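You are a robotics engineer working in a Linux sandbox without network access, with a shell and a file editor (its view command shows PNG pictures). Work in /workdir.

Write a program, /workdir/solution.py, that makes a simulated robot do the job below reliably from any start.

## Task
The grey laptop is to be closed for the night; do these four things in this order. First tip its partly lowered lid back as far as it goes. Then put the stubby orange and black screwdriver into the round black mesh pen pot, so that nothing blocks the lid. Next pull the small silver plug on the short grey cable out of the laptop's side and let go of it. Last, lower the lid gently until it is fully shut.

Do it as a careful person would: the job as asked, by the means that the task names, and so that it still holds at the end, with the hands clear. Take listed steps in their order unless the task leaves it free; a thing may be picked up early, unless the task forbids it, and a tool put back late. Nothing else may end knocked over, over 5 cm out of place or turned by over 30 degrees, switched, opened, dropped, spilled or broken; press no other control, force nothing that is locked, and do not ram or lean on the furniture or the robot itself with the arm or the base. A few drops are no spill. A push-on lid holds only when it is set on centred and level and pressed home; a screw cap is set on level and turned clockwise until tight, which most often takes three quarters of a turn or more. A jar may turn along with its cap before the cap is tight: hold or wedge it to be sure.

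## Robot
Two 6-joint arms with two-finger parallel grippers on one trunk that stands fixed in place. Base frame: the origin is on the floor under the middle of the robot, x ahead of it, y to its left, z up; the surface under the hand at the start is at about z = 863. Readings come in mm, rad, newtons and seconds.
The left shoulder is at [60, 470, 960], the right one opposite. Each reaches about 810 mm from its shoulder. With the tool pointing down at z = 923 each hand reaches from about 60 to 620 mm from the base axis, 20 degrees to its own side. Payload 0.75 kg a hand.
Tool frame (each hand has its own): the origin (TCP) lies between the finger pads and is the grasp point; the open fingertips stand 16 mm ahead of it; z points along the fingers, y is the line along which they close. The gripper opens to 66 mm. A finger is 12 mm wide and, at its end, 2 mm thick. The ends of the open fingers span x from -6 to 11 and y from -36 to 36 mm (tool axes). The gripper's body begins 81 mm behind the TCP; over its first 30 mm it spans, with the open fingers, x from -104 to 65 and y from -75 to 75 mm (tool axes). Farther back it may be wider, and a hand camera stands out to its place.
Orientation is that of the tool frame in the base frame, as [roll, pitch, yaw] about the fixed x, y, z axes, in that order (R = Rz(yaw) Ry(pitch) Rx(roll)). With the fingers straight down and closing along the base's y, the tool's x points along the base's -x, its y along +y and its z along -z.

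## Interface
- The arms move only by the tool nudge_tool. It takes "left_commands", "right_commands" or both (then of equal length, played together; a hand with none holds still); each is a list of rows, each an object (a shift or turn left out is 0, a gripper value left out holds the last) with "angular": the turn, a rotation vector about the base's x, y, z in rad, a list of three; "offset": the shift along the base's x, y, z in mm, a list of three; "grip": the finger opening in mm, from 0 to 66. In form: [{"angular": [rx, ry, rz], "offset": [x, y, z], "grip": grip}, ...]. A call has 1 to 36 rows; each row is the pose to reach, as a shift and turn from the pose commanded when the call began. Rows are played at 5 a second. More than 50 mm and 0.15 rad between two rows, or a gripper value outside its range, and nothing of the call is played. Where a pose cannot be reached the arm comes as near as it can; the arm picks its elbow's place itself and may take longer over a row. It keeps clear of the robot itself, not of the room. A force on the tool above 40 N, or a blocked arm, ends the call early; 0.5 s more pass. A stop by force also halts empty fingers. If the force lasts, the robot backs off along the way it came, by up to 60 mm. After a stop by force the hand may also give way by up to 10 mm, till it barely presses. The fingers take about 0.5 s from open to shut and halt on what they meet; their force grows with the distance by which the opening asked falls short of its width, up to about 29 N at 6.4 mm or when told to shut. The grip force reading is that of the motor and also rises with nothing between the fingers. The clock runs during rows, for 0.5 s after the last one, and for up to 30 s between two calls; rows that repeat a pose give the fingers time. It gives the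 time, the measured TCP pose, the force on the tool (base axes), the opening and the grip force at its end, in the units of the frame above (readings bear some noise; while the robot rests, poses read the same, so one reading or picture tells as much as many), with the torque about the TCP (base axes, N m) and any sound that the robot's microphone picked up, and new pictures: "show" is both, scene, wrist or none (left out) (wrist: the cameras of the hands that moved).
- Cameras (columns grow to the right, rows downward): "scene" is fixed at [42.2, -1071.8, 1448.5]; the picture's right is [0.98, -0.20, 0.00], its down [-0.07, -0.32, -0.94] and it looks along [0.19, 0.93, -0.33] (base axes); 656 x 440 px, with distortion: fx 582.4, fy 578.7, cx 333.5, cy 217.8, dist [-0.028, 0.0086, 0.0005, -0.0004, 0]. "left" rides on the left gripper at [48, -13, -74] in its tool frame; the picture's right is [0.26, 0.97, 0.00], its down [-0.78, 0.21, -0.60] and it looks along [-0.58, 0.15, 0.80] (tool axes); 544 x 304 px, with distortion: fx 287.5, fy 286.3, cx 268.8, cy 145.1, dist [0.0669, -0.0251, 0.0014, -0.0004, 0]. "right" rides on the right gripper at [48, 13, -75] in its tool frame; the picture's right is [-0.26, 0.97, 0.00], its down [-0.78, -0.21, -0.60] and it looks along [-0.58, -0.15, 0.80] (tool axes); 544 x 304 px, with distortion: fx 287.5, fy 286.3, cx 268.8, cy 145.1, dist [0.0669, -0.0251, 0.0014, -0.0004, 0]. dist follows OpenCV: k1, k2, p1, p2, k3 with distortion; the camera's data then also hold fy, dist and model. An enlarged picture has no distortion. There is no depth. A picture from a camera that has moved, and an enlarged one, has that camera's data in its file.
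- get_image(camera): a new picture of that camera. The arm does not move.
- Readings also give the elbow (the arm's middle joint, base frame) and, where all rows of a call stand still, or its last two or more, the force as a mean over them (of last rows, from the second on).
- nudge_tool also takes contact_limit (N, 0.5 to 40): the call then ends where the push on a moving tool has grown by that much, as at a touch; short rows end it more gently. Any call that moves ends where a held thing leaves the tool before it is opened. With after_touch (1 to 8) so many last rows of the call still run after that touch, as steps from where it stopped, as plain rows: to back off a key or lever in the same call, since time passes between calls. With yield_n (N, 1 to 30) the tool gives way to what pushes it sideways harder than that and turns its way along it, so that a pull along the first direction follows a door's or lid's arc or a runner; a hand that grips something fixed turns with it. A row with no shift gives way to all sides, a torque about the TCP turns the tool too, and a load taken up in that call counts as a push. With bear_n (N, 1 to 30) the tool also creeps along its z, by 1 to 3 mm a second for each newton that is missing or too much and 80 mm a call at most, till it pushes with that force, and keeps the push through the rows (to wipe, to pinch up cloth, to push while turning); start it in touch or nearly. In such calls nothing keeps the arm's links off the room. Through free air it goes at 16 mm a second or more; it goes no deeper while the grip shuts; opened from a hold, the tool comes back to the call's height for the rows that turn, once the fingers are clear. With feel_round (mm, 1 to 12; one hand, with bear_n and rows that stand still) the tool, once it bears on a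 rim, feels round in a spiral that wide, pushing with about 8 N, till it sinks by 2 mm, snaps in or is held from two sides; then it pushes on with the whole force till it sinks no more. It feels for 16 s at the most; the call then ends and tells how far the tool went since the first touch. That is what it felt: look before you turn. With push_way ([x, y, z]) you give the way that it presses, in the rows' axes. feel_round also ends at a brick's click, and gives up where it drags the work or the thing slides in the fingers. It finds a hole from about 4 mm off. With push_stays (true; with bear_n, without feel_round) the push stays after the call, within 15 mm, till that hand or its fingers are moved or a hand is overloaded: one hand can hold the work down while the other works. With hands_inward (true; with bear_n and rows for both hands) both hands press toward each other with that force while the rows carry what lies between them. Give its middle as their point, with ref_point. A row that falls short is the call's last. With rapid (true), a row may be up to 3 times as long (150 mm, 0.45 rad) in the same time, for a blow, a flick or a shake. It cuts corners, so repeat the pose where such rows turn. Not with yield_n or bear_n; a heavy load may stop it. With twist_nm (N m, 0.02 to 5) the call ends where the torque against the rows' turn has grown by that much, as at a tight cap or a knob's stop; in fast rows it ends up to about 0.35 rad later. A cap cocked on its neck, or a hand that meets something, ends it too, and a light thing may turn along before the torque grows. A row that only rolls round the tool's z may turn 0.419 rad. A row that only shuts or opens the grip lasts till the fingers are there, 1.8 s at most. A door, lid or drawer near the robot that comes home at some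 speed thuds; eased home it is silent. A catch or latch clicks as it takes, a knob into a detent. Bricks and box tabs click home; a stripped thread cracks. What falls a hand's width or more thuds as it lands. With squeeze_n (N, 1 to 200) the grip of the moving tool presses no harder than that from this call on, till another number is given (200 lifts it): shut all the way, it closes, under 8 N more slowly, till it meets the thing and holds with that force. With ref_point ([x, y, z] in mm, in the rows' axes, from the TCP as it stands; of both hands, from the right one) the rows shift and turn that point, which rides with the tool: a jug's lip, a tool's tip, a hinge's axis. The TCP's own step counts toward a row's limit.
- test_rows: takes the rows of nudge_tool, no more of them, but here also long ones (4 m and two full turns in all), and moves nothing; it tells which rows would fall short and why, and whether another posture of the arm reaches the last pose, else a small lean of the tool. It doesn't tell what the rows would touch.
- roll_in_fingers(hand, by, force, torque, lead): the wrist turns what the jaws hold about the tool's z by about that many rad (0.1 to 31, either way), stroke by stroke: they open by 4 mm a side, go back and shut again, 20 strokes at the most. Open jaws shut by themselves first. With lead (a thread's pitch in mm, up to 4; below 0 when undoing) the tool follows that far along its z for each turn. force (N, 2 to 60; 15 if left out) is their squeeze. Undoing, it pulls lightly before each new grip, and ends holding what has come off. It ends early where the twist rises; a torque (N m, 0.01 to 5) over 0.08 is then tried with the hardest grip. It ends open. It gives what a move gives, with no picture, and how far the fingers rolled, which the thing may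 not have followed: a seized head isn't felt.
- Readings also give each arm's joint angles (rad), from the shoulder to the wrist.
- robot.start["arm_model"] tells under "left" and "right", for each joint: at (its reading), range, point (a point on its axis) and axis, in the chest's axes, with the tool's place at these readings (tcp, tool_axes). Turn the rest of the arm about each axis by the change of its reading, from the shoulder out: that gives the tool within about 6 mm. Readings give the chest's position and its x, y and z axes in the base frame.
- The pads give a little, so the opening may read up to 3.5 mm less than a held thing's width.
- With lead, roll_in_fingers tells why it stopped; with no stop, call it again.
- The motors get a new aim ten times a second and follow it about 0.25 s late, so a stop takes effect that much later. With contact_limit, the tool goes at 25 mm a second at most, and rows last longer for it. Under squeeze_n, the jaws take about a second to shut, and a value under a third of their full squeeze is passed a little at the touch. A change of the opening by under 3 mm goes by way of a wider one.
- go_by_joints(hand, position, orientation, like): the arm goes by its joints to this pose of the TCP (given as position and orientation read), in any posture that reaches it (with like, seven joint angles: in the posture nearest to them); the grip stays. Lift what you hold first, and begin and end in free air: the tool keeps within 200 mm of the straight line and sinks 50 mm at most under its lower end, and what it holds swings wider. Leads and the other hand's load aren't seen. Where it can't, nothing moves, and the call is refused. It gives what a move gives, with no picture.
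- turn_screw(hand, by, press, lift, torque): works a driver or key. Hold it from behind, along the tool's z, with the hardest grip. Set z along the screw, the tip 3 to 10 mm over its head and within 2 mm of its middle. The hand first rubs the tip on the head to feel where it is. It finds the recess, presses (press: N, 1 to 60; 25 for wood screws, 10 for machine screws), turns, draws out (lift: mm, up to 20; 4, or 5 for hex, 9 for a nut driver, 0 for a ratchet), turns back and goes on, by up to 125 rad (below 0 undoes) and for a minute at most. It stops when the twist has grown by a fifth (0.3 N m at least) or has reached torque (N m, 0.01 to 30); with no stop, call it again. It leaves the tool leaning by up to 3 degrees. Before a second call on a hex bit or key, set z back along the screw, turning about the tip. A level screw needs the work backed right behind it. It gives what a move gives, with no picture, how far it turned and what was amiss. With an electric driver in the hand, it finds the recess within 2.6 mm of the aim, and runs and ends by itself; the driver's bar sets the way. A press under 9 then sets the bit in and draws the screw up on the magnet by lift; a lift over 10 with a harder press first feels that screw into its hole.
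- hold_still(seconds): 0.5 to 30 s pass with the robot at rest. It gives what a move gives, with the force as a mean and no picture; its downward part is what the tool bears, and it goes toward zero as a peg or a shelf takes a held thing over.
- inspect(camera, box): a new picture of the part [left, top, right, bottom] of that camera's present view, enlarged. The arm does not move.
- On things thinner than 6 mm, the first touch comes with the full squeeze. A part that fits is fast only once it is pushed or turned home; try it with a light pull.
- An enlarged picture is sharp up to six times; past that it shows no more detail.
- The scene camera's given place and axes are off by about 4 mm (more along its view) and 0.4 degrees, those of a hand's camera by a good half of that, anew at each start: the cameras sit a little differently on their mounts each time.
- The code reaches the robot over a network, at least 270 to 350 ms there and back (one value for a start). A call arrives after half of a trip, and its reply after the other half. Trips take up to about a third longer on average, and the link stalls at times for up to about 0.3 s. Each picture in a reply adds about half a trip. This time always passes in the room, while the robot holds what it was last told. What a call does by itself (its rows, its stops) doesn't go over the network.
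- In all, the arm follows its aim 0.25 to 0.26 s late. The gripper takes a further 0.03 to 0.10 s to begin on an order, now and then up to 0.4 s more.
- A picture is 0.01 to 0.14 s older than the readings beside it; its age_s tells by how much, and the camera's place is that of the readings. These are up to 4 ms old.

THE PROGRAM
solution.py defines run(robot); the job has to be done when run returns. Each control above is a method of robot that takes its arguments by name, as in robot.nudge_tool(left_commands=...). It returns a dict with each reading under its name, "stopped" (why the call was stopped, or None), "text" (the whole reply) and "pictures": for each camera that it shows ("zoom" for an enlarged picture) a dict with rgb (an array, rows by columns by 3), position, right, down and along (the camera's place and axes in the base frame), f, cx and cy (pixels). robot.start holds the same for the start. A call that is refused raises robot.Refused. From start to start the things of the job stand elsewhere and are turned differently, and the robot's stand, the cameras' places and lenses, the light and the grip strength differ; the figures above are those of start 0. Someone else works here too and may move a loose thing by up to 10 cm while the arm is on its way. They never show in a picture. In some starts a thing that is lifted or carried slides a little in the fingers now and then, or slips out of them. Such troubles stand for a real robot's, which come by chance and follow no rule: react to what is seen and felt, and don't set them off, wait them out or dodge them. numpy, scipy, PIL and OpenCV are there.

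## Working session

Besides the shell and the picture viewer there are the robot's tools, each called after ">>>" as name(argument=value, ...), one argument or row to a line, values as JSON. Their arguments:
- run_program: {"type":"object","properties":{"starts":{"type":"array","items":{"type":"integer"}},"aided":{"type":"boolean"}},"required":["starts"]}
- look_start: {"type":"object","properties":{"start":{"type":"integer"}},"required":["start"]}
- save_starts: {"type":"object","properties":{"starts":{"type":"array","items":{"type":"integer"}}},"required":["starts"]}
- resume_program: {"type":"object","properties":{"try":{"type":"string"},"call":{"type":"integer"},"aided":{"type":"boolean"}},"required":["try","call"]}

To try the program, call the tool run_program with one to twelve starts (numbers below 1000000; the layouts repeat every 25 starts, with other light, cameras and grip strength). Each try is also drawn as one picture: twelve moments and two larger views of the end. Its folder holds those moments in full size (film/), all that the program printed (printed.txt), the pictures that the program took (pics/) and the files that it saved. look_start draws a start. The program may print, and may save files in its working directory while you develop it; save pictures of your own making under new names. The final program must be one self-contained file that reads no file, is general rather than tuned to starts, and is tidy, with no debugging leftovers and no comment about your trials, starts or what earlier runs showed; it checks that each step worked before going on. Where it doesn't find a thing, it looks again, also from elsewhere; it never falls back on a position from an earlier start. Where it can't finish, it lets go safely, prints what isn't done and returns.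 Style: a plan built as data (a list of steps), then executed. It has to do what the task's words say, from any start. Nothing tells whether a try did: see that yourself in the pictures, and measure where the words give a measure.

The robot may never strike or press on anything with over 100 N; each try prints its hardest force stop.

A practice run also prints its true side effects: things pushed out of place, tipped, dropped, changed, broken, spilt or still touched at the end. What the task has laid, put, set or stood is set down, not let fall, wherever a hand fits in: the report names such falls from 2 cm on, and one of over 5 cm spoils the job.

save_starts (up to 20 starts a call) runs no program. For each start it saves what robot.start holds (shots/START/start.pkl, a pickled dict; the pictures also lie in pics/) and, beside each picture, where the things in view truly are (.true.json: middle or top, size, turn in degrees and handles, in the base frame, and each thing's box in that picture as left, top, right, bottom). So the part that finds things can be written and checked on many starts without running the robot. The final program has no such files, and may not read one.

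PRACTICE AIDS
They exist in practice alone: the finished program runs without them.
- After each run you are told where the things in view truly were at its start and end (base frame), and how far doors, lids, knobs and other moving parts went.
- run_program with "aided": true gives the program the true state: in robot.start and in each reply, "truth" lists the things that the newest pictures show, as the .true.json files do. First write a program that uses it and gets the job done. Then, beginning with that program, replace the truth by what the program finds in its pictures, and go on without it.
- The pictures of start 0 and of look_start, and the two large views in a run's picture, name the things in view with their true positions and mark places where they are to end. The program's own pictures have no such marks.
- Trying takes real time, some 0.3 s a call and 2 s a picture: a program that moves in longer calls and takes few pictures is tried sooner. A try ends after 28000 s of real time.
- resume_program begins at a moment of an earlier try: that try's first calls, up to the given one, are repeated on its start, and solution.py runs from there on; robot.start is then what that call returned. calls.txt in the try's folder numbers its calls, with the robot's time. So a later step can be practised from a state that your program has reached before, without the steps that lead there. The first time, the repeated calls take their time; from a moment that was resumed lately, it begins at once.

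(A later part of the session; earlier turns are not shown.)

```bash
cd /workdir && cat src/f_job.py
```

```text
# ---------------------------------------------------------------- the lid

LID_TOUCH_Y, PUSH_RADIUS, HOOK_RADIUS = 80.0, 190.0, 188.0
PUSHER = FINGERTIP + 5 * X
HOOK = PUSHER + OPEN / 2 * Y


def lid_sweep(arm, contact, arc):
    """Poses that carry a point of the left hand along (angle, radius) pairs round the hinge."""
    poses = [placing(contact, on_lid(angle, radius, LID_TOUCH_Y),
                     tilted(-np.pi / 2, np.interp(angle / DEG, (0, 80, 125), (28, 32, 42)) * DEG))
             for angle, radius in arc]
    if not all(arm.reaches(pose, spare=0) for pose in poses):
        raise Trouble("the lid is out of reach")
    return poses


def tip_lid_back(bench, attempt):
    """Push the top of the screen along its arc with shut fingers, slowly at the end."""
    arm = bench.left
    bench.get_bearings(arm)
    before, end = bench.lid - 13 * DEG, LID_STOP + (1 + attempt) * DEG
    arc = [(angle, PUSH_RADIUS) for angle in np.linspace(before, end, 25)]
    above, *push, eased, away = lid_sweep(arm, PUSHER, [(before, 250), *arc, (end - 6 * DEG, 192), (end - 25 * DEG, 215)])
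    if not bench.travel(arm, above):
        return
    arm.grip(1.5)
    if arm.move(*push[:-3], speed=60):
        arm.move(*push[-3:], speed=12)
    NOTE("pushed", arm.pose.p - push[-1].p); DEVSHOT(bench, arm)  #DEV
    bench.lid = LID_STOP
    arm.move(shifted(arm.pose, eased.p - push[-1].p), speed=20)
    arm.move(shifted(arm.pose, away.p - eased.p))
    arm.grip(OPEN)


def lid_is_back(bench):
    if not bench.measure_lid():
        raise Trouble("the lid is not to be seen")
    return bench.lid > LID_STOP - 1.5 * DEG


def hooked_angle(pose):
    """The angle to which the hook holds the lid down with the hand at a pose."""
    x, _, z = pose.p + pose.R @ HOOK
    return np.arctan2(z - HINGE_Z - LID_THICKNESS, -x)


def ease_home(arm, press):
    """Lower the hook by the wrist alone, which moves more smoothly than the arm, then press lightly."""
    arm.rest()
    first, *path = arm.joints + np.outer(np.arange(1, 35), [0, 0, 0, 0, 0.007, 0])
    if arm.play([first] + [joints for joints in path if hooked_angle(arm.pose_at(joints)) > -1.3 * DEG]):
        NOTE("eased", hooked_angle(arm.pose) / DEG, arm.joints)  #DEV
        arm.move(shifted(arm.pose, -(press + max(hooked_angle(arm.pose), 0) * HOOK_RADIUS) * Z), speed=3)


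def shut_lid(bench, attempt):
    """Hook the far finger over the lid's edge, draw it down, and ease it home."""
    arm = bench.left
    bench.get_bearings(arm)
    if bench.lid > 60 * DEG and not bench.measure_lid():
        raise Trouble("the lid is not to be seen")
    angles = np.r_[np.arange(bench.lid + 11 * DEG, 10 * DEG, -4 * DEG), 9 * DEG, 2.5 * DEG + LID_THICKNESS / HOOK_RADIUS]
    radii = np.interp(angles / DEG, (90, 140), (HOOK_RADIUS, HOOK_RADIUS + 9))
    poses = lid_sweep(arm, HOOK, zip(angles, radii))
    above = shifted(poses[0], 60 * Z)
    if not (bench.travel(arm, above) and arm.settle(above, 3)):
        return
    if arm.move(*poses[:-1], speed=70) and arm.move(poses[-1], speed=8):
        NOTE("ajar", hooked_angle(arm.pose) / DEG, arm.joints)  #DEV
        ease_home(arm, 3 + 3 * attempt)
    bench.lid = max(hooked_angle(arm.pose), 0)
    NOTE("home", hooked_angle(arm.pose) / DEG); DEVSHOT(bench, arm)  #DEV
    arm.move(shifted(arm.pose, 70 * Z), speed=60)


def lid_is_shut(bench):
    """The finger came down to the height of a shut lid, and neither screen nor keys show."""
    arm = bench.left
    bench.go_see(arm, [-90, 0, KEY_Z], 290, 40 * DEG, -25 * DEG)
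    if arm.take_fix(*arm.snapshot()) and bench.measure_lid():
        return False
    return bench.lid < 0.6 * DEG


# ---------------------------------------------------------------- the screwdriver

Grasp = namedtuple("Grasp", "arm tilt flip roll rest", defaults=(0.0, None))
POT_LEAN, POT_SHIFT, LIFT = 24 * DEG, 10.0, 35.0
REST_X, HANDY_AZIMUTH = -178.0, 60 * DEG


def locate_pot(bench):
    """Look for the pot round the laptop, beginning on the side of the arm that is to fill it."""
    arm = bench.right
    for x, y in ((-230, -150), (-110, -230), (-280, -20), (-330, -200), (0, -230), (-260, 130)):
        place = [x, y, POT_HEIGHT / 2]
        views = bench.survey(arm, [(place, 290, 20 * DEG, arm.bearing(place) + swing * DEG) for swing in (-25, 25)])
        pot = find_pot(views, place, 130)
        if pot is not None:
            bench.pot = pot
            return
    raise Trouble("the pen pot is not to be seen")


def look_into_pot(bench):
    """A fresh view down into the pot, which is sought anew if it has been moved."""
    arm = bench.right
    for _ in range(3):
        views = bench.survey(arm, [(bench.pot + 60 * Z, 250, 4 * DEG, arm.bearing(bench.pot))])
        was, pot = bench.pot, find_pot(views, bench.pot, 60)
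        if pot is None:
            locate_pot(bench)
            continue
        bench.pot = pot
        if np.linalg.norm(pot - was) < 20:
            return views[0]
    raise Trouble("there is no view into the pen pot")


def sight_screwdriver(bench, arm, place, distance, lean, needed):
    vantages = [(place, distance, lean, arm.bearing(place) - arm.sign * swing * DEG) for swing in (0, 40)]
    views = bench.survey(arm, vantages)
    return find_screwdriver(views, needed) or find_screwdriver(views[-1:], needed)


def locate_screwdriver(bench):
    """Search the deck, then the bench round it; what is glimpsed is made sure of from straight above."""
    searches = [(bench.right, -130, 0), (bench.right, -90, -80), (bench.left, -120, 70),
                (bench.right, -150, -210), (bench.right, -260, -60), (bench.left, -240, 100),
                (bench.left, -110, 220), (bench.right, -290, -190)]
    for arm, x, y in searches:
        bench.get_bearings(arm)
        glimpse = sight_screwdriver(bench, arm, [x, y, DECK_Z], 290, 30 * DEG, 0.55)
        if glimpse:
            middle = glimpse.hold + 25 * level(glimpse.azimuth)
            screwdriver = sight_screwdriver(bench, arm, middle, 240, 15 * DEG, 0.84)
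            if screwdriver:
                return screwdriver
    return None


def contact(grasp):
    """Where the handle is to lie between the fingers; a rolled hand has to stay higher."""
    return PAD + 12 * abs(grasp.roll) * Z


def holding(grasp, screwdriver, rolled=True):
    roll = about_x(grasp.roll if rolled else 0)
    R = about_z(screwdriver.azimuth) @ roll @ tilted(0, grasp.tilt) @ about_z(grasp.flip)
    return placing(contact(grasp), screwdriver.hold, R)


def backed_off(pose, distance=60):
    return shifted(pose, distance * (0.25 * Z - 0.85 * pose.R[:, 2]))


def can_take(bench, grasp, screwdriver):
    pose = holding(grasp, screwdriver)
    poses = (pose, backed_off(pose), shifted(pose, LIFT * Z))
    return all(map(grasp.arm.reaches, poses)) and all(bench.clearance(grasp.arm, p, working=True) > 0 for p in poses)


def way_into_pot(bench, grasp, coming_from):
    """Poses that lower the screwdriver tip first and leaning, till the fingers near the rim."""
    arm, ways = grasp.arm, []
    upended = grasp._replace(tilt=grasp.tilt + RESTING_DIP + POT_LEAN - np.pi / 2)
    depth = np.interp(-upended.tilt / DEG, (0, 20, 30, 40, 50), (17, 15, 9, 3, -2))
    for azimuth in np.arange(0, 360, 15) * DEG:
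        way = [holding(upended, Screwdriver(bench.pot - back * level(azimuth) + (POT_HEIGHT + height) * Z, azimuth), rolled=False)
               for back, height in ((28, 110), (28, 55), (POT_SHIFT, 25), (POT_SHIFT, -depth))]
        if all(map(arm.reaches, way)) and bench.clearance(arm, way[0]) > 0:
            joints = arm.joints_for(way[0])
            ways.append((np.linalg.norm(joints - arm.joints_for(coming_from)) + abs(joints[5]) / 2, way))
    return min(ways, key=lambda way: way[0])[1] if ways else None


def grasp_for_pot(bench, screwdriver):
    """A hold from behind the butt, which lets the screwdriver be stood in the pot, or None."""
    for tilt, flip in grid(np.array([38, 44, 33]) * DEG, (0, np.pi)):
        grasp = Grasp(bench.right, tilt, flip)
        if can_take(bench, grasp, screwdriver) and way_into_pot(bench, grasp, holding(grasp, screwdriver)):
            return grasp
    return None


def grasp_for_turning(bench, screwdriver):
    """A hold and a rest in front of the keys that lead to grasp_for_pot in the fewest moves."""
    rests = [Screwdriver(np.array([REST_X, y, DECK_Z + HOLD_RADIUS]), HANDY_AZIMUTH + off * DEG)
             for y, off in grid((85, 50, 15, -40, -85), sorted(range(-160, 181, 20), key=abs))]
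    grasps = [Grasp(arm, tilt * DEG, flip) for tilt, flip in grid(sorted(range(-60, 61, 12), key=abs), (0, np.pi))
              for arm in (bench.right, bench.left)]
    serves = np.array([[can_take(bench, grasp, rest) for rest in rests] for grasp in grasps])
    goals = np.array([all(grasp_for_pot(bench, rest._replace(azimuth=rest.azimuth + off)) for off in (-0.15, 0.15))
                      for rest in rests])
    for rolls in ((0,), (8, -8, 15, -15)):
        useful = serves & goals
        for _ in range(3):
            for roll, (grasp, rest) in itertools.product(rolls, np.argwhere(useful)):
                grasp = grasps[grasp]._replace(roll=roll * DEG, rest=rests[rest])
                if can_take(bench, grasp, screwdriver):
                    return grasp
            useful = serves & serves[useful.any(1)].any(0)
    return None


def holds_screwdriver(arm):
    if not 22 < arm.opening < 40:
        arm.load = None
    return arm.load is not None


def pick_up(bench, grasp, screwdriver):
    """Close in with a fresh look at each stop, take it off the keys lightly, then grip it hard."""
    arm = grasp.arm
    pick = holding(grasp, screwdriver)
    arm.grip(HANDLE_GAP)
    if not bench.travel(arm, backed_off(pick)):
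        return False
    for distance, allowed in ((45, 15), (0, 10)):
        screwdriver = refind_screwdriver(arm.look(), screwdriver)
        if screwdriver is None:
            return False
        planned, pick = pick, holding(grasp, screwdriver)
        strayed = distance_apart(pick, planned, 40) > allowed
        if strayed or not arm.reaches(pick, spare=0) or not arm.settle(backed_off(pick, distance), 2):
            return False
    NOTE("at pick", arm.pose.p - pick.p); DEVSHOT(bench, arm)  #DEV
    arm.grip(0, squeeze_n=6)
    arm.load = Load(contact(grasp), about_z(screwdriver.azimuth) @ about_y(RESTING_DIP) @ X @ pick.R)
    if holds_screwdriver(arm):
        arm.move(shifted(arm.pose, 6 * Z), speed=30)
        arm.grip(0, squeeze_n=FULL_SQUEEZE)
        arm.move(shifted(pick, LIFT * Z), speed=60)
        DEVSHOT(bench, arm)  #DEV
    return holds_screwdriver(arm)


def let_go(arm, opening):
    arm.grip(opening, squeeze_n=FULL_SQUEEZE)
    arm.load = None
    arm.move(backed_off(arm.pose), speed=60)
    arm.grip(OPEN)


def lay_down(bench, grasp, rest):
    arm, down = grasp.arm, holding(grasp, rest, rolled=rest is not grasp.rest)
    for _ in range(2):
        if holds_screwdriver(arm) and bench.travel(arm, shifted(down, LIFT * Z)):
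            arm.settle(shifted(down, 10 * Z), 3)
            arm.move(shifted(down, -Z), speed=20)
            DEVSHOT(bench, arm)  #DEV
            break
    let_go(arm, HANDLE_GAP)


def lower_into_pot(bench, grasp):
    """Go down into the pot while it is seen to stay in place; True once the tip is at its floor."""
    arm = grasp.arm
    way = way_into_pot(bench, grasp, arm.pose)
    if way is None:
        raise Trouble("the pen pot is out of reach")
    if not bench.travel(arm, way[0]):
        return False
    for pose in way[1:-1]:
        if not arm.move(pose, speed=60) or pot_has_left(arm.look(), bench.pot):
            break
        DEVSHOT(bench)  #DEV
    else:
        if arm.move(way[-1], speed=40):
            NOTE("in pot", arm.pose.p - way[3].p); DEVSHOT(bench, arm)  #DEV
            return True
    arm.move(shifted(arm.pose, (way[0].p[2] - arm.pose.p[2]) * Z), speed=60)
    return False


def carry_to_pot(bench, grasp):
    for _ in range(3):
        if lower_into_pot(bench, grasp):
            return let_go(grasp.arm, 41)
        if holds_screwdriver(grasp.arm):
            look_into_pot(bench)
        if not holds_screwdriver(grasp.arm):
            return grasp.arm.grip(OPEN)
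    raise Trouble("the screwdriver does not go into the pen pot")


def stow_screwdriver(bench, attempt):
    """Take the screwdriver by its butt, after turning it round if need be, and stand it in the pot."""
    bench.get_bearings(bench.right)
    if bench.pot is None:
        locate_pot(bench)
    for _ in range(6):
        screwdriver = locate_screwdriver(bench)
        if screwdriver is None:
            if screwdriver_is_stowed(bench):
                return
            raise Trouble("the screwdriver is not to be seen")
        grasp = grasp_for_pot(bench, screwdriver) or grasp_for_turning(bench, screwdriver)
        if grasp is None:
            raise Trouble("the screwdriver lies where no hand can take it")
        NOTE("grasp", grasp.arm.side, grasp.tilt / DEG, grasp.flip, grasp.rest)  #DEV
        bench.get_bearings(grasp.arm)
        if not pick_up(bench, grasp, screwdriver):
            let_go(grasp.arm, HANDLE_GAP)
            continue
        try:
            if grasp.rest is None:
                carry_to_pot(bench, grasp)
                return
            lay_down(bench, grasp, grasp.rest)
        finally:
            if holds_screwdriver(grasp.arm):
                lay_down(bench, grasp, screwdriver)


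def screwdriver_is_stowed(bench):
    area = orange_in_pot(look_into_pot(bench), bench.pot)
    NOTE("orange in pot", area)  #DEV
    return area > 150


# ---------------------------------------------------------------- the plug

PLUG_GAP, PULL = 24.0, 30.0


def plug_grasp(arm, plug):
    """The most upright pose in reach with the fingertips astride the plug, just off the bench."""
    tips = np.vstack([finger_outline(side, PLUG_GAP, 0) for side in (1, -1)])
    for lean, tilt in ((0, 10), (4, 12), (8, 15), (12, 20), (16, 25), (20, 28), (25, 30)):
        R = about_y(-lean * DEG) @ tilted(np.pi / 2, tilt * DEG)
        height = 0.5 - (tips @ R.T)[:, 2].min()
        pad = FINGERTIP + Z * (plug[2] - height - (R @ FINGERTIP)[2]) / R[2, 2]
        pose = placing(pad, plug - 2.5 * Y, R)
        if all(map(arm.reaches, (pose, backed_off(pose), shifted(pose, -PULL * Y)))):
            return pose
    raise Trouble("the plug is out of reach")


def locate_plug(bench):
    arm = bench.right
    bench.get_bearings(arm)
    for distance, lean, azimuth in ((190, 25, 80), (170, 35, 50), (220, 20, 20)):
        for view in bench.survey(arm, [(SOCKET - 22 * Y, distance, lean * DEG, azimuth * DEG)]):
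            plug = find_plug(view)
            if plug:
                return plug
    raise Trouble("the plug is not to be seen")


def is_out(plug):
    front = plug.middle + PLUG_LENGTH / 2 * level(plug.turn + np.pi / 2)
    return np.linalg.norm(front - SOCKET) > PLUG_TONGUE + 6


def pull_plug(bench, attempt):
    """Pinch the plug's body from above, draw it straight out and leave it on the bench."""
    arm = bench.right
    plug = locate_plug(bench)
    if is_out(plug) or not bench.travel(arm, backed_off(plug_grasp(arm, plug.middle))):
        return
    arm.grip(PLUG_GAP + 10)
    for distance in (30, 14):
        arm.settle(backed_off(plug_grasp(arm, plug.middle), distance), 2)
        plug = find_plug(arm.look()) or plug
    arm.grip(PLUG_GAP)
    grasp = shifted(plug_grasp(arm, plug.middle), -attempt * Z)
    arm.settle(grasp, 1.5, speed=25)
    NOTE("at plug", arm.pose.p - grasp.p, grasp.R[:, 2]); DEVSHOT(bench, arm)  #DEV
    if abs(arm.grip(0) - PLUG_WIDTH + 1) < 4:
        DEVSHOT(bench, arm)  #DEV
        arm.move(shifted(arm.pose, -PULL * Y), speed=15)
        NOTE("pulled", arm.pose.p - grasp.p, arm.opening); DEVSHOT(bench, arm)  #DEV
    let_go(arm, PLUG_GAP)


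def plug_is_out(bench):
    return is_out(locate_plug(bench))


# ---------------------------------------------------------------- the plan

Step = namedtuple("Step", "name act is_done attempts")
PLAN = [
    Step("tip the lid back", tip_lid_back, lid_is_back, 3),
    Step("put the screwdriver into the pen pot", stow_screwdriver, screwdriver_is_stowed, 5),
    Step("pull the plug", pull_plug, plug_is_out, 4),
    Step("shut the lid", shut_lid, lid_is_shut, 3),
]


def carry_out(bench, step):
    """Do a step until its check holds; after trouble, look at everything afresh once."""
    troubled = False
    for attempt in range(step.attempts):
        NOTE("STEP", step.name, attempt)  #DEV
        try:
            if bench.frame is None:
                bench.locate_laptop()
            step.act(bench, attempt)
            if step.is_done(bench):
                return
        except Trouble:
            NOTE("TROUBLE", traceback.format_exc())  #DEV
            if troubled:
                raise
            troubled = True
            bench.stand_back()
            bench.frame = bench.pot = None
    raise Trouble("the check kept failing")


def run(robot):
    bench = Bench(robot)
    DEVBENCH(bench)  #DEV
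    for number, step in enumerate(PLAN):
        try:
            carry_out(bench, step)
        except (Trouble, robot.Refused) as trouble:
            print(f"Stopped: {trouble}. Not done: {', '.join(left.name for left in PLAN[number:])}.")
            break
    bench.stand_back()
```

```bash
cd /workdir && cat src/a_geom.py src/b_vision.py
```

```text
"""Close the laptop for the night: lid back, screwdriver into the pot, plug out, lid shut.

The laptop is found by its lit screen. All places are then kept in the laptop's frame (mm):
the origin lies on the bench under the middle of the hinge, x points to the laptop's back,
y to its left and z up. The arms' readings are off by degrees, so each wrist picture that
shows the keyboard is used to work out where that hand truly is.
"""
import itertools
from collections import namedtuple

import cv2
import numpy as np
from scipy.ndimage import map_coordinates
from scipy.optimize import least_squares
from scipy.spatial import cKDTree
from scipy.spatial.transform import Rotation

X, Y, Z = np.eye(3)
DEG = np.pi / 180
BENCH_Z = 863.0

# The laptop. Places on the lid are given by their distance from the hinge.
HALF_WIDTH, DEPTH, DECK_Z, KEY_Z, HINGE_Z = 150.0, 213.0, 12.0, 13.5, 14.0
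LID_LENGTH, LID_THICKNESS, LID_STOP = 210.0, 4.5, 130 * DEG
PAGE_HALF_WIDTH, PAGE_FROM, PAGE_TO = 145.5, 29.5, 195.0
KEY_WIDTHS = [[1, 1, 1, 1.15, 5.2, 1.15, 1, 1, 1, 1], [2.25] + [1] * 10 + [2.25],
              [1.75] + [1] * 11 + [1.75], [1.5] + [1] * 13, [1] * 13 + [1.5], [1.5] + [1] * 13]
KEYS = np.array([[-113.6 + 17.55 * i, 137.75 - 19 * (sum(row[:j]) + width / 2), KEY_Z]
                 for i, row in enumerate(KEY_WIDTHS) for j, width in enumerate(row) if width < 3])
KEY_TREE = cKDTree(KEYS)
SOCKET = np.array([-43.0, -HALF_WIDTH, 7.0])
PLUG_WIDTH, PLUG_LENGTH, PLUG_TONGUE = 11.0, 19.0, 7.0

# The screwdriver: its handle's radius by the distance from the butt, and where it is held.
HANDLE = np.array([[0, 0], [1, 7], [3, 12], [5.5, 15.5], [8.5, 17.3], [16, 17.3], [25, 16.5],
                   [33, 15], [41, 13], [45, 13.2], [49, 13.5], [52.5, 11.5], [53.5, 3]])
BLACK_FROM, BLACK_TO, STEEL_TO = 8.5, 41.0, 79.0
HOLD_AT, HOLD_RADIUS, HOLD_TO_TIP = 16.0, 17.3, 78.0
CANDS = []  #DEV
RESTING_DIP, HANDLE_GAP = 6 * DEG, 49.0

# The pen pot.
POT_RADIUS, POT_HEIGHT, POT_FLOOR = 40.0, 98.0, 4.0

# The arm and its hand (tool frame).
UPPER_ARM, FOREARM, HAND_LENGTH, ELBOW_CRANK = 305.9, 300.0, 199.7, 0.196
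JOINT_LOW = np.array([-0.7, -1.3, 0.33, -3.02, 0.2, -3.02])
JOINT_HIGH = np.array([2.0, 1.21, 2.8, 3.02, 2.19, 3.02])
JOINT_SPARE = np.array([0.1, 0.04, 0.22, 0.12, 0.06, 0.12])
AMPLE_SPARE = np.array([0.1, 0.04, 0.34, 0.12, 0.08, 0.12])
JOINT_PLAY = np.array([0.0025, 0.019, 0.008, 0.002, 0.004, 0.003])
PARKED = np.array([0.3, -0.4, 1.6, 0.0, 1.9, 0.3])
OPEN, FULL_SQUEEZE = 66.0, 200
FINGERTIP = np.array([2.0, 0.0, 16.0])
PAD = np.array([1.5, 0.0, 7.0])

Pose = namedtuple("Pose", "p R")
Screwdriver = namedtuple("Screwdriver", "hold azimuth")
Load = namedtuple("Load", "hold axis")
Plug = namedtuple("Plug", "middle turn")
BENCH = Pose(BENCH_Z * Z, np.eye(3))


class Trouble(Exception):
    """A step cannot be finished."""


# ---------------------------------------------------------------- geometry

def unit(v):
    v = np.asarray(v, float)
    return v / np.linalg.norm(v, axis=-1, keepdims=True)


def about_z(angle):
    c, s = np.cos(angle), np.sin(angle)
    return np.array([[c, -s, 0], [s, c, 0], [0, 0, 1]])


def about_x(angle):
    c, s = np.cos(angle), np.sin(angle)
    return np.array([[1, 0, 0], [0, c, -s], [0, s, c]])


def about_y(angle):
    c, s = np.cos(angle), np.sin(angle)
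    return np.array([[c, 0, s], [0, 1, 0], [-s, 0, c]])


def turn_between(start, end):
    return Rotation.from_matrix(end @ start.T).as_rotvec()


def distance_apart(first, second, lever):
    """How far two poses differ, in mm; their turn counts at the end of a lever."""
    return np.linalg.norm(first.p - second.p) + lever * np.linalg.norm(turn_between(first.R, second.R))


def level(azimuth):
    return np.stack([np.cos(azimuth), np.sin(azimuth), np.zeros_like(azimuth)], -1)


def tilted(azimuth, tilt):
    """Tool axes with the fingers tilted from straight down toward an azimuth, closing level."""
    return about_z(azimuth) @ about_y(np.pi - tilt)


def placing(tool_point, place, R):
    """The pose with the axes R that has a point of the tool at a place."""
    return Pose(np.asarray(place, float) - R @ tool_point, R)


def shifted(pose, offset):
    return Pose(pose.p + offset, pose.R)


def on_lid(angle, radius, y):
    return np.stack(np.broadcast_arrays(-radius * np.cos(angle), y, HINGE_Z + radius * np.sin(angle)), -1)


def grid(*axes):
    return np.stack(np.meshgrid(*axes, indexing="ij"), -1).reshape(-1, len(axes)).astype(float)


def climb(score, start, steps, rounds=5):
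    """Maximise a score that takes many parameter rows at once, on ever finer grids."""
    best = np.asarray(start, float)
    moves = grid(*[(0, -step, step) for step in steps])
    for _ in range(rounds):
        for _ in range(8):
            pick = np.argmax(score(best + moves))
            if pick == 0:
                break
            best = best + moves[pick]
        moves = moves / 2
    return best, float(score(best[None])[0])


def forward(sign, q):
    """The tool's pose from the shoulder; sign is 1 for the right arm and -1 for the left."""
    waist = about_z(sign * q[0])
    forearm = waist @ about_y(q[1] + q[2])
    R = forearm @ about_z(sign * q[3]) @ about_y(q[4]) @ about_z(sign * q[5])
    upper = waist @ about_y(q[1] + ELBOW_CRANK)
    return Pose(UPPER_ARM * upper[:, 2] + FOREARM * forearm[:, 2] + HAND_LENGTH * R[:, 2], R)


def inverse(sign, pose):
    """The elbow-up joint angles for a pose from the shoulder; out of reach, a straight arm."""
    wrist = pose.p - HAND_LENGTH * pose.R[:, 2]
    span = min(np.linalg.norm(wrist), UPPER_ARM + FOREARM - 0.01)
    waist = np.arctan2(wrist[1], wrist[0])
    rise = np.arccos((UPPER_ARM ** 2 + span ** 2 - FOREARM ** 2) / (2 * UPPER_ARM * span))
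    bend = np.arccos((span ** 2 - UPPER_ARM ** 2 - FOREARM ** 2) / (2 * UPPER_ARM * FOREARM))
    shoulder = np.arctan2(np.hypot(*wrist[:2]), wrist[2]) - rise - ELBOW_CRANK
    elbow = bend + ELBOW_CRANK
    M = (about_z(waist) @ about_y(shoulder + elbow)).T @ pose.R
    return np.array([sign * waist, shoulder, elbow, sign * np.arctan2(M[1, 2], M[0, 2]),
                     np.arccos(np.clip(M[2, 2], -1, 1)), sign * np.arctan2(M[2, 1], -M[2, 0])])


def sag(q):
    """How far the arm's own weight draws its joints past their commands."""
    forearm = np.sin(q[1] + q[2]) + 0.25 * np.sin(q[1] + q[2] + q[4])
    return np.array([0, 0.0173 * np.sin(q[1] + ELBOW_CRANK) + 0.0107 * forearm, 0.009 * forearm, 0, 0, 0])


def finger_outline(side, opening, length):
    """Corners of the last part of a finger, as its own camera sees them against the room."""
    return np.array([[6.9 + 0.23 * length, 1.8 + 0.36 * length, 16 - length], [6.9, 1.8, 16],
                     [6.9, 0.3, 16], [-3.0, 0.3, 16],
                     [-3.0 - 0.34 * length, 0.3 + 0.09 * length, 16 - length]]
                    ) * [1, side, 1] + side * opening / 2 * Y


# ---------------------------------------------------------------- pictures

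def camera_pose(picture):
    axes = np.column_stack([picture["right"], picture["down"], picture["along"]])
    return Pose(np.array(picture["position"], float), Rotation.from_matrix(axes).as_matrix())


class View:
    """A picture with the pose of its camera; free marks the pixels that no finger covers."""

    def __init__(self, picture, pose, free=None):
        self.picture, self.pose = picture, pose
        self.rgb = np.ascontiguousarray(picture["rgb"], np.uint8)
        self.focal = np.array([picture["f"], picture.get("fy", picture["f"])], float)
        self.centre = np.array([picture["cx"], picture["cy"]], float)
        self.dist = np.array(picture.get("dist", np.zeros(5)), float)
        self.free = np.ones(self.rgb.shape[:2], np.float32) if free is None else free

    def project(self, points):
        local = (np.asarray(points, float) - self.pose.p) @ self.pose.R
        depth = np.maximum(local[..., 2], 1e-3)
        x, y = local[..., 0] / depth, local[..., 1] / depth
        k1, k2, p1, p2, k3 = self.dist
        rr = np.minimum(x * x + y * y, 1.5)
        gain = 1 + rr * (k1 + rr * (k2 + rr * k3)) + np.clip(2 * (p1 * y + p2 * x), -0.1, 0.1)
        return np.stack([x * gain + p2 * rr, y * gain + p1 * rr], -1) * self.focal + self.centre

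    def rays(self, pixels):
        ideal = (np.asarray(pixels, float).reshape(-1, 1, 2) - self.centre) / self.focal
        ideal = cv2.undistortPoints(ideal, np.eye(3), self.dist).reshape(-1, 2)
        return unit(np.c_[ideal, np.ones(len(ideal))]) @ self.pose.R.T

    def sample(self, image, points):
        pixels = self.project(points)
        return map_coordinates(image, [pixels[..., 1], pixels[..., 0]], np.float32, order=1)

    def cover(self, points):
        """Mark what a convex body hides as not free."""
        pixels = np.clip(self.project(points).reshape(-1, 2), -3e4, 3e4).astype(np.int32)
        cv2.fillConvexPoly(self.free, cv2.convexHull(pixels), 0)

    def from_above(self, image, xs, ys, z):
        """An image laid on a level plane: its values, where they are seen, and their places."""
        places = grid(xs, ys, [z]).reshape(len(xs), len(ys), 3)
        return self.sample(image, places), self.sample(self.free, places) > 0.99, places


def meet_level(origin, rays, z):
    return origin + rays * ((z - origin[2]) / np.minimum(rays[:, 2:], -1e-3))


def page_outline(view):
    """Rays to the outline of the light blue page that fills the screen, or None."""
    red, green, blue = cv2.GaussianBlur(view.rgb, (0, 0), 0.7).astype(np.float32).transpose(2, 0, 1)
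    washed_out = blue > 245
    bluish = (blue > 1.12 * red) & ((blue > 1.08 * green) | washed_out) & (blue < 2.2 * red) & (green > 50)
    core = cv2.erode(bluish * view.free, np.ones((9, 9))) > 0
    if core.sum() < 150:
        return None
    page = (bluish | washed_out) & (green > 0.78 * np.percentile(green[core], 70))
    _, patches = cv2.connectedComponents(cv2.morphologyEx(page.astype(np.uint8), cv2.MORPH_OPEN, np.ones((5, 5))))
    sizes = np.bincount(patches[core & (patches > 0)], minlength=1)
    page = np.isin(patches, np.flatnonzero(sizes > 0.25 * sizes.max())).astype(np.uint8)
    if not page.any():
        return None
    pixels = np.vstack(cv2.findContours(page, cv2.RETR_EXTERNAL, cv2.CHAIN_APPROX_NONE)[0])[:, 0]
    usable = cv2.polylines(np.zeros_like(page), [cv2.convexHull(pixels)], True, 1, 5)
    usable = usable * cv2.erode(view.free, np.ones((5, 5)), borderValue=0)
    pixels = pixels[usable[pixels[:, 1], pixels[:, 0]] > 0]
    return view.rays(pixels[::3]) if len(pixels) > 90 else None


def beyond_page(eye, rays, angle):
    """The angle by which each ray passes outside each of the page's four edges."""
    corners = on_lid(np.asarray(angle)[..., None], np.array([PAGE_FROM, PAGE_FROM, PAGE_TO, PAGE_TO]),
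                     PAGE_HALF_WIDTH * np.array([1, -1, -1, 1])) - eye
    return rays @ unit(np.cross(corners, np.roll(corners, -1, -2))).swapaxes(-1, -2)


def edges_traced(beyond):
    """How many of the page's edges an outline runs along, given in pixels beyond each; 0 if it strays."""
    inner, outer = np.sort(beyond, 1)[:, -2:].T
    if np.mean(abs(outer) < 2.5) < 0.55 or np.mean(outer > 4) > 0.1:
        return 0
    return np.count_nonzero((abs(beyond[inner < -4]) < 2.5).sum(0) >= max(3, 0.025 * len(beyond)))


def find_laptop(view, slack):
    """The laptop's rough frame and lid angle from a view whose place is known to within slack."""
    rays = page_outline(view)
    if rays is None:
        return None

    def beyond(v):
        R = about_z(v[2])
        eye = (view.pose.p + v[4] * Z - [v[0], v[1], BENCH_Z]) @ R
        return beyond_page(eye, rays @ R, v[3]) * view.focal[0] + 0.5

    def misfit(v):
        return np.r_[beyond(v).max(1), v[4] / slack]

    middle = meet_level(view.pose.p, rays.mean(0, keepdims=True), BENCH_Z + 115)[0]
    fits = []
    for yaw, angle in itertools.product(np.arange(-60, 61, 30) * DEG, (65 * DEG, 115 * DEG)):
        hinge = middle - about_z(yaw) @ on_lid(angle, 112, 0)
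        v = [hinge[0], hinge[1], yaw, angle, 0]
        for tolerance in (8, 1.5):
            fit = least_squares(misfit, v, x_scale=[10, 10, 0.05, 0.05, 10], loss="cauchy",
                                f_scale=tolerance, max_nfev=40)
            v = fit.x
        if abs(v[4]) < 4 * slack and 20 * DEG < v[3] < LID_STOP + 10 * DEG:
            fits.append(fit)
    fit = min(fits, key=lambda f: f.cost, default=None)
    if fit is None or edges_traced(beyond(fit.x)) < 4:
        return None
    return Pose(np.array([fit.x[0], fit.x[1], BENCH_Z]), about_z(fit.x[2])), fit.x[3]


def page_fit(eye, rays, angles, blur):
    """For each lid angle, the share of the outline that lies on the page's edges."""
    misfit = beyond_page(eye, rays, angles).max(-1) + 0.1 * DEG
    return np.exp(-(misfit / blur) ** 2 / 2).mean(-1)


def lid_angle(view):
    """How far the lid is open, or None where the screen does not show it plainly."""
    rays = page_outline(view)
    if rays is None:
        return None
    angles = np.arange(10, 145, 0.25) * DEG
    fits = page_fit(view.pose.p, rays, angles, 0.4 * DEG)
    best = angles[fits.argmax()]
    NOTE("  lid fit", best / DEG, fits.max(), fits[abs(angles - best) > 6 * DEG].max())  #DEV
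    return best if fits.max() > fits[abs(angles - best) > 6 * DEG].max() + 0.08 else None


def key_legends(view, margin):
    """Places on the plane of the keys where a small light mark shows."""
    pitch = 2 / 3
    low, high = KEYS.min(0) - 10 - margin, KEYS.max(0) + 10 + margin
    grey, seen, places = view.from_above(view.rgb[..., 1], np.arange(low[0], high[0], pitch),
                                         np.arange(low[1], high[1], pitch), KEY_Z)
    ground = np.log(cv2.medianBlur(grey.astype(np.uint8), 21).astype(np.float32) + 12)
    ink = np.clip(cv2.GaussianBlur(np.log(grey + 12), (0, 0), 0.8) - ground - 0.12, 0, 0.35)
    ink = cv2.GaussianBlur(ink, (0, 0), 3.2 / pitch, sigmaY=2.4 / pitch)
    peaks = (ink == cv2.dilate(ink, np.ones((17, 17)))) & (ink > 0.02)
    return places[peaks & (cv2.erode(seen.astype(np.uint8), np.ones((11, 11)), borderValue=0) > 0)]


def keyboard_matches(marks, margin):
    """A few different ways to turn, scale and shift the marks so that most lie on keys."""
    spots = np.ones((1000, 1000), np.uint8)
    spots[tuple(np.round(KEYS[:, :2] + 500).astype(int).T)] = 0
    nearness = np.exp(-cv2.distanceTransform(spots, cv2.DIST_L2, 5) ** 2 / 18)
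    shifts = grid(*[np.arange(-margin, margin + 1, 2.5)] * 2, [0])
    middle = marks.mean(0)
    shapes = [(marks - middle) @ about_z(turn).T * scale + middle
              for turn, scale in grid(np.arange(-8, 9, 2) * DEG, np.arange(0.88, 1.13, 0.04))]
    cells = (np.clip(shape[:, :2] + shifts[:, None, :2] + 500.5, 0, 999).astype(int) for shape in shapes)
    votes = np.array([nearness[cell[..., 0], cell[..., 1]].sum(1) for cell in cells])
    matches = [marks]
    for _ in range(margin // 9):
        shape, shift = np.unravel_index(votes.argmax(), votes.shape)
        matches.append(shapes[shape] + shifts[shift])
        votes[:, np.linalg.norm(shifts - shifts[shift], axis=1) < 9] = 0
    return matches


def fit_mount(pictures, mount):
    """The camera's place on the hand, from the outline of the open fingers in its pictures."""
    view = View(pictures[0], mount)
    greys = [cv2.GaussianBlur(np.asarray(p["rgb"]).max(2).astype(np.float32), (0, 0), 0.8)
             for p in pictures]
    light = np.max(greys, 0)
    points, normals = [], []
    for side in (1, -1):
        corners = finger_outline(side, OPEN, 22)
        inside = view.project(corners).mean(0)
        for k, count in ((0, 14), (2, 10), (3, 14)):
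            start, end = view.project(corners[k:k + 2])
            normal = unit([end[1] - start[1], start[0] - end[0]])
            points += list(np.linspace(corners[k], corners[k + 1], count + 2)[1:-1])
            normals += [normal * np.sign(normal @ (start - inside))] * count

    def contrast(shifts, width):
        pixels = view.project(np.array(points) - shifts[:, None])
        outer, inner = (map_coordinates(light, (pixels + w * np.array(normals)).T[::-1], order=1)
                        for w in (width, -width))
        return ((outer - inner) / (outer + 30)).mean(0) - 1e-4 * (shifts ** 2).sum(1)

    shifts = grid(*[np.arange(-7, 7.1, 1.0)] * 3)
    shift, score = climb(lambda s: contrast(s, 1.0), shifts[contrast(shifts, 2.5).argmax()], [0.5] * 3)
    return shifted(mount, shift) if score > 0.12 else mount
```

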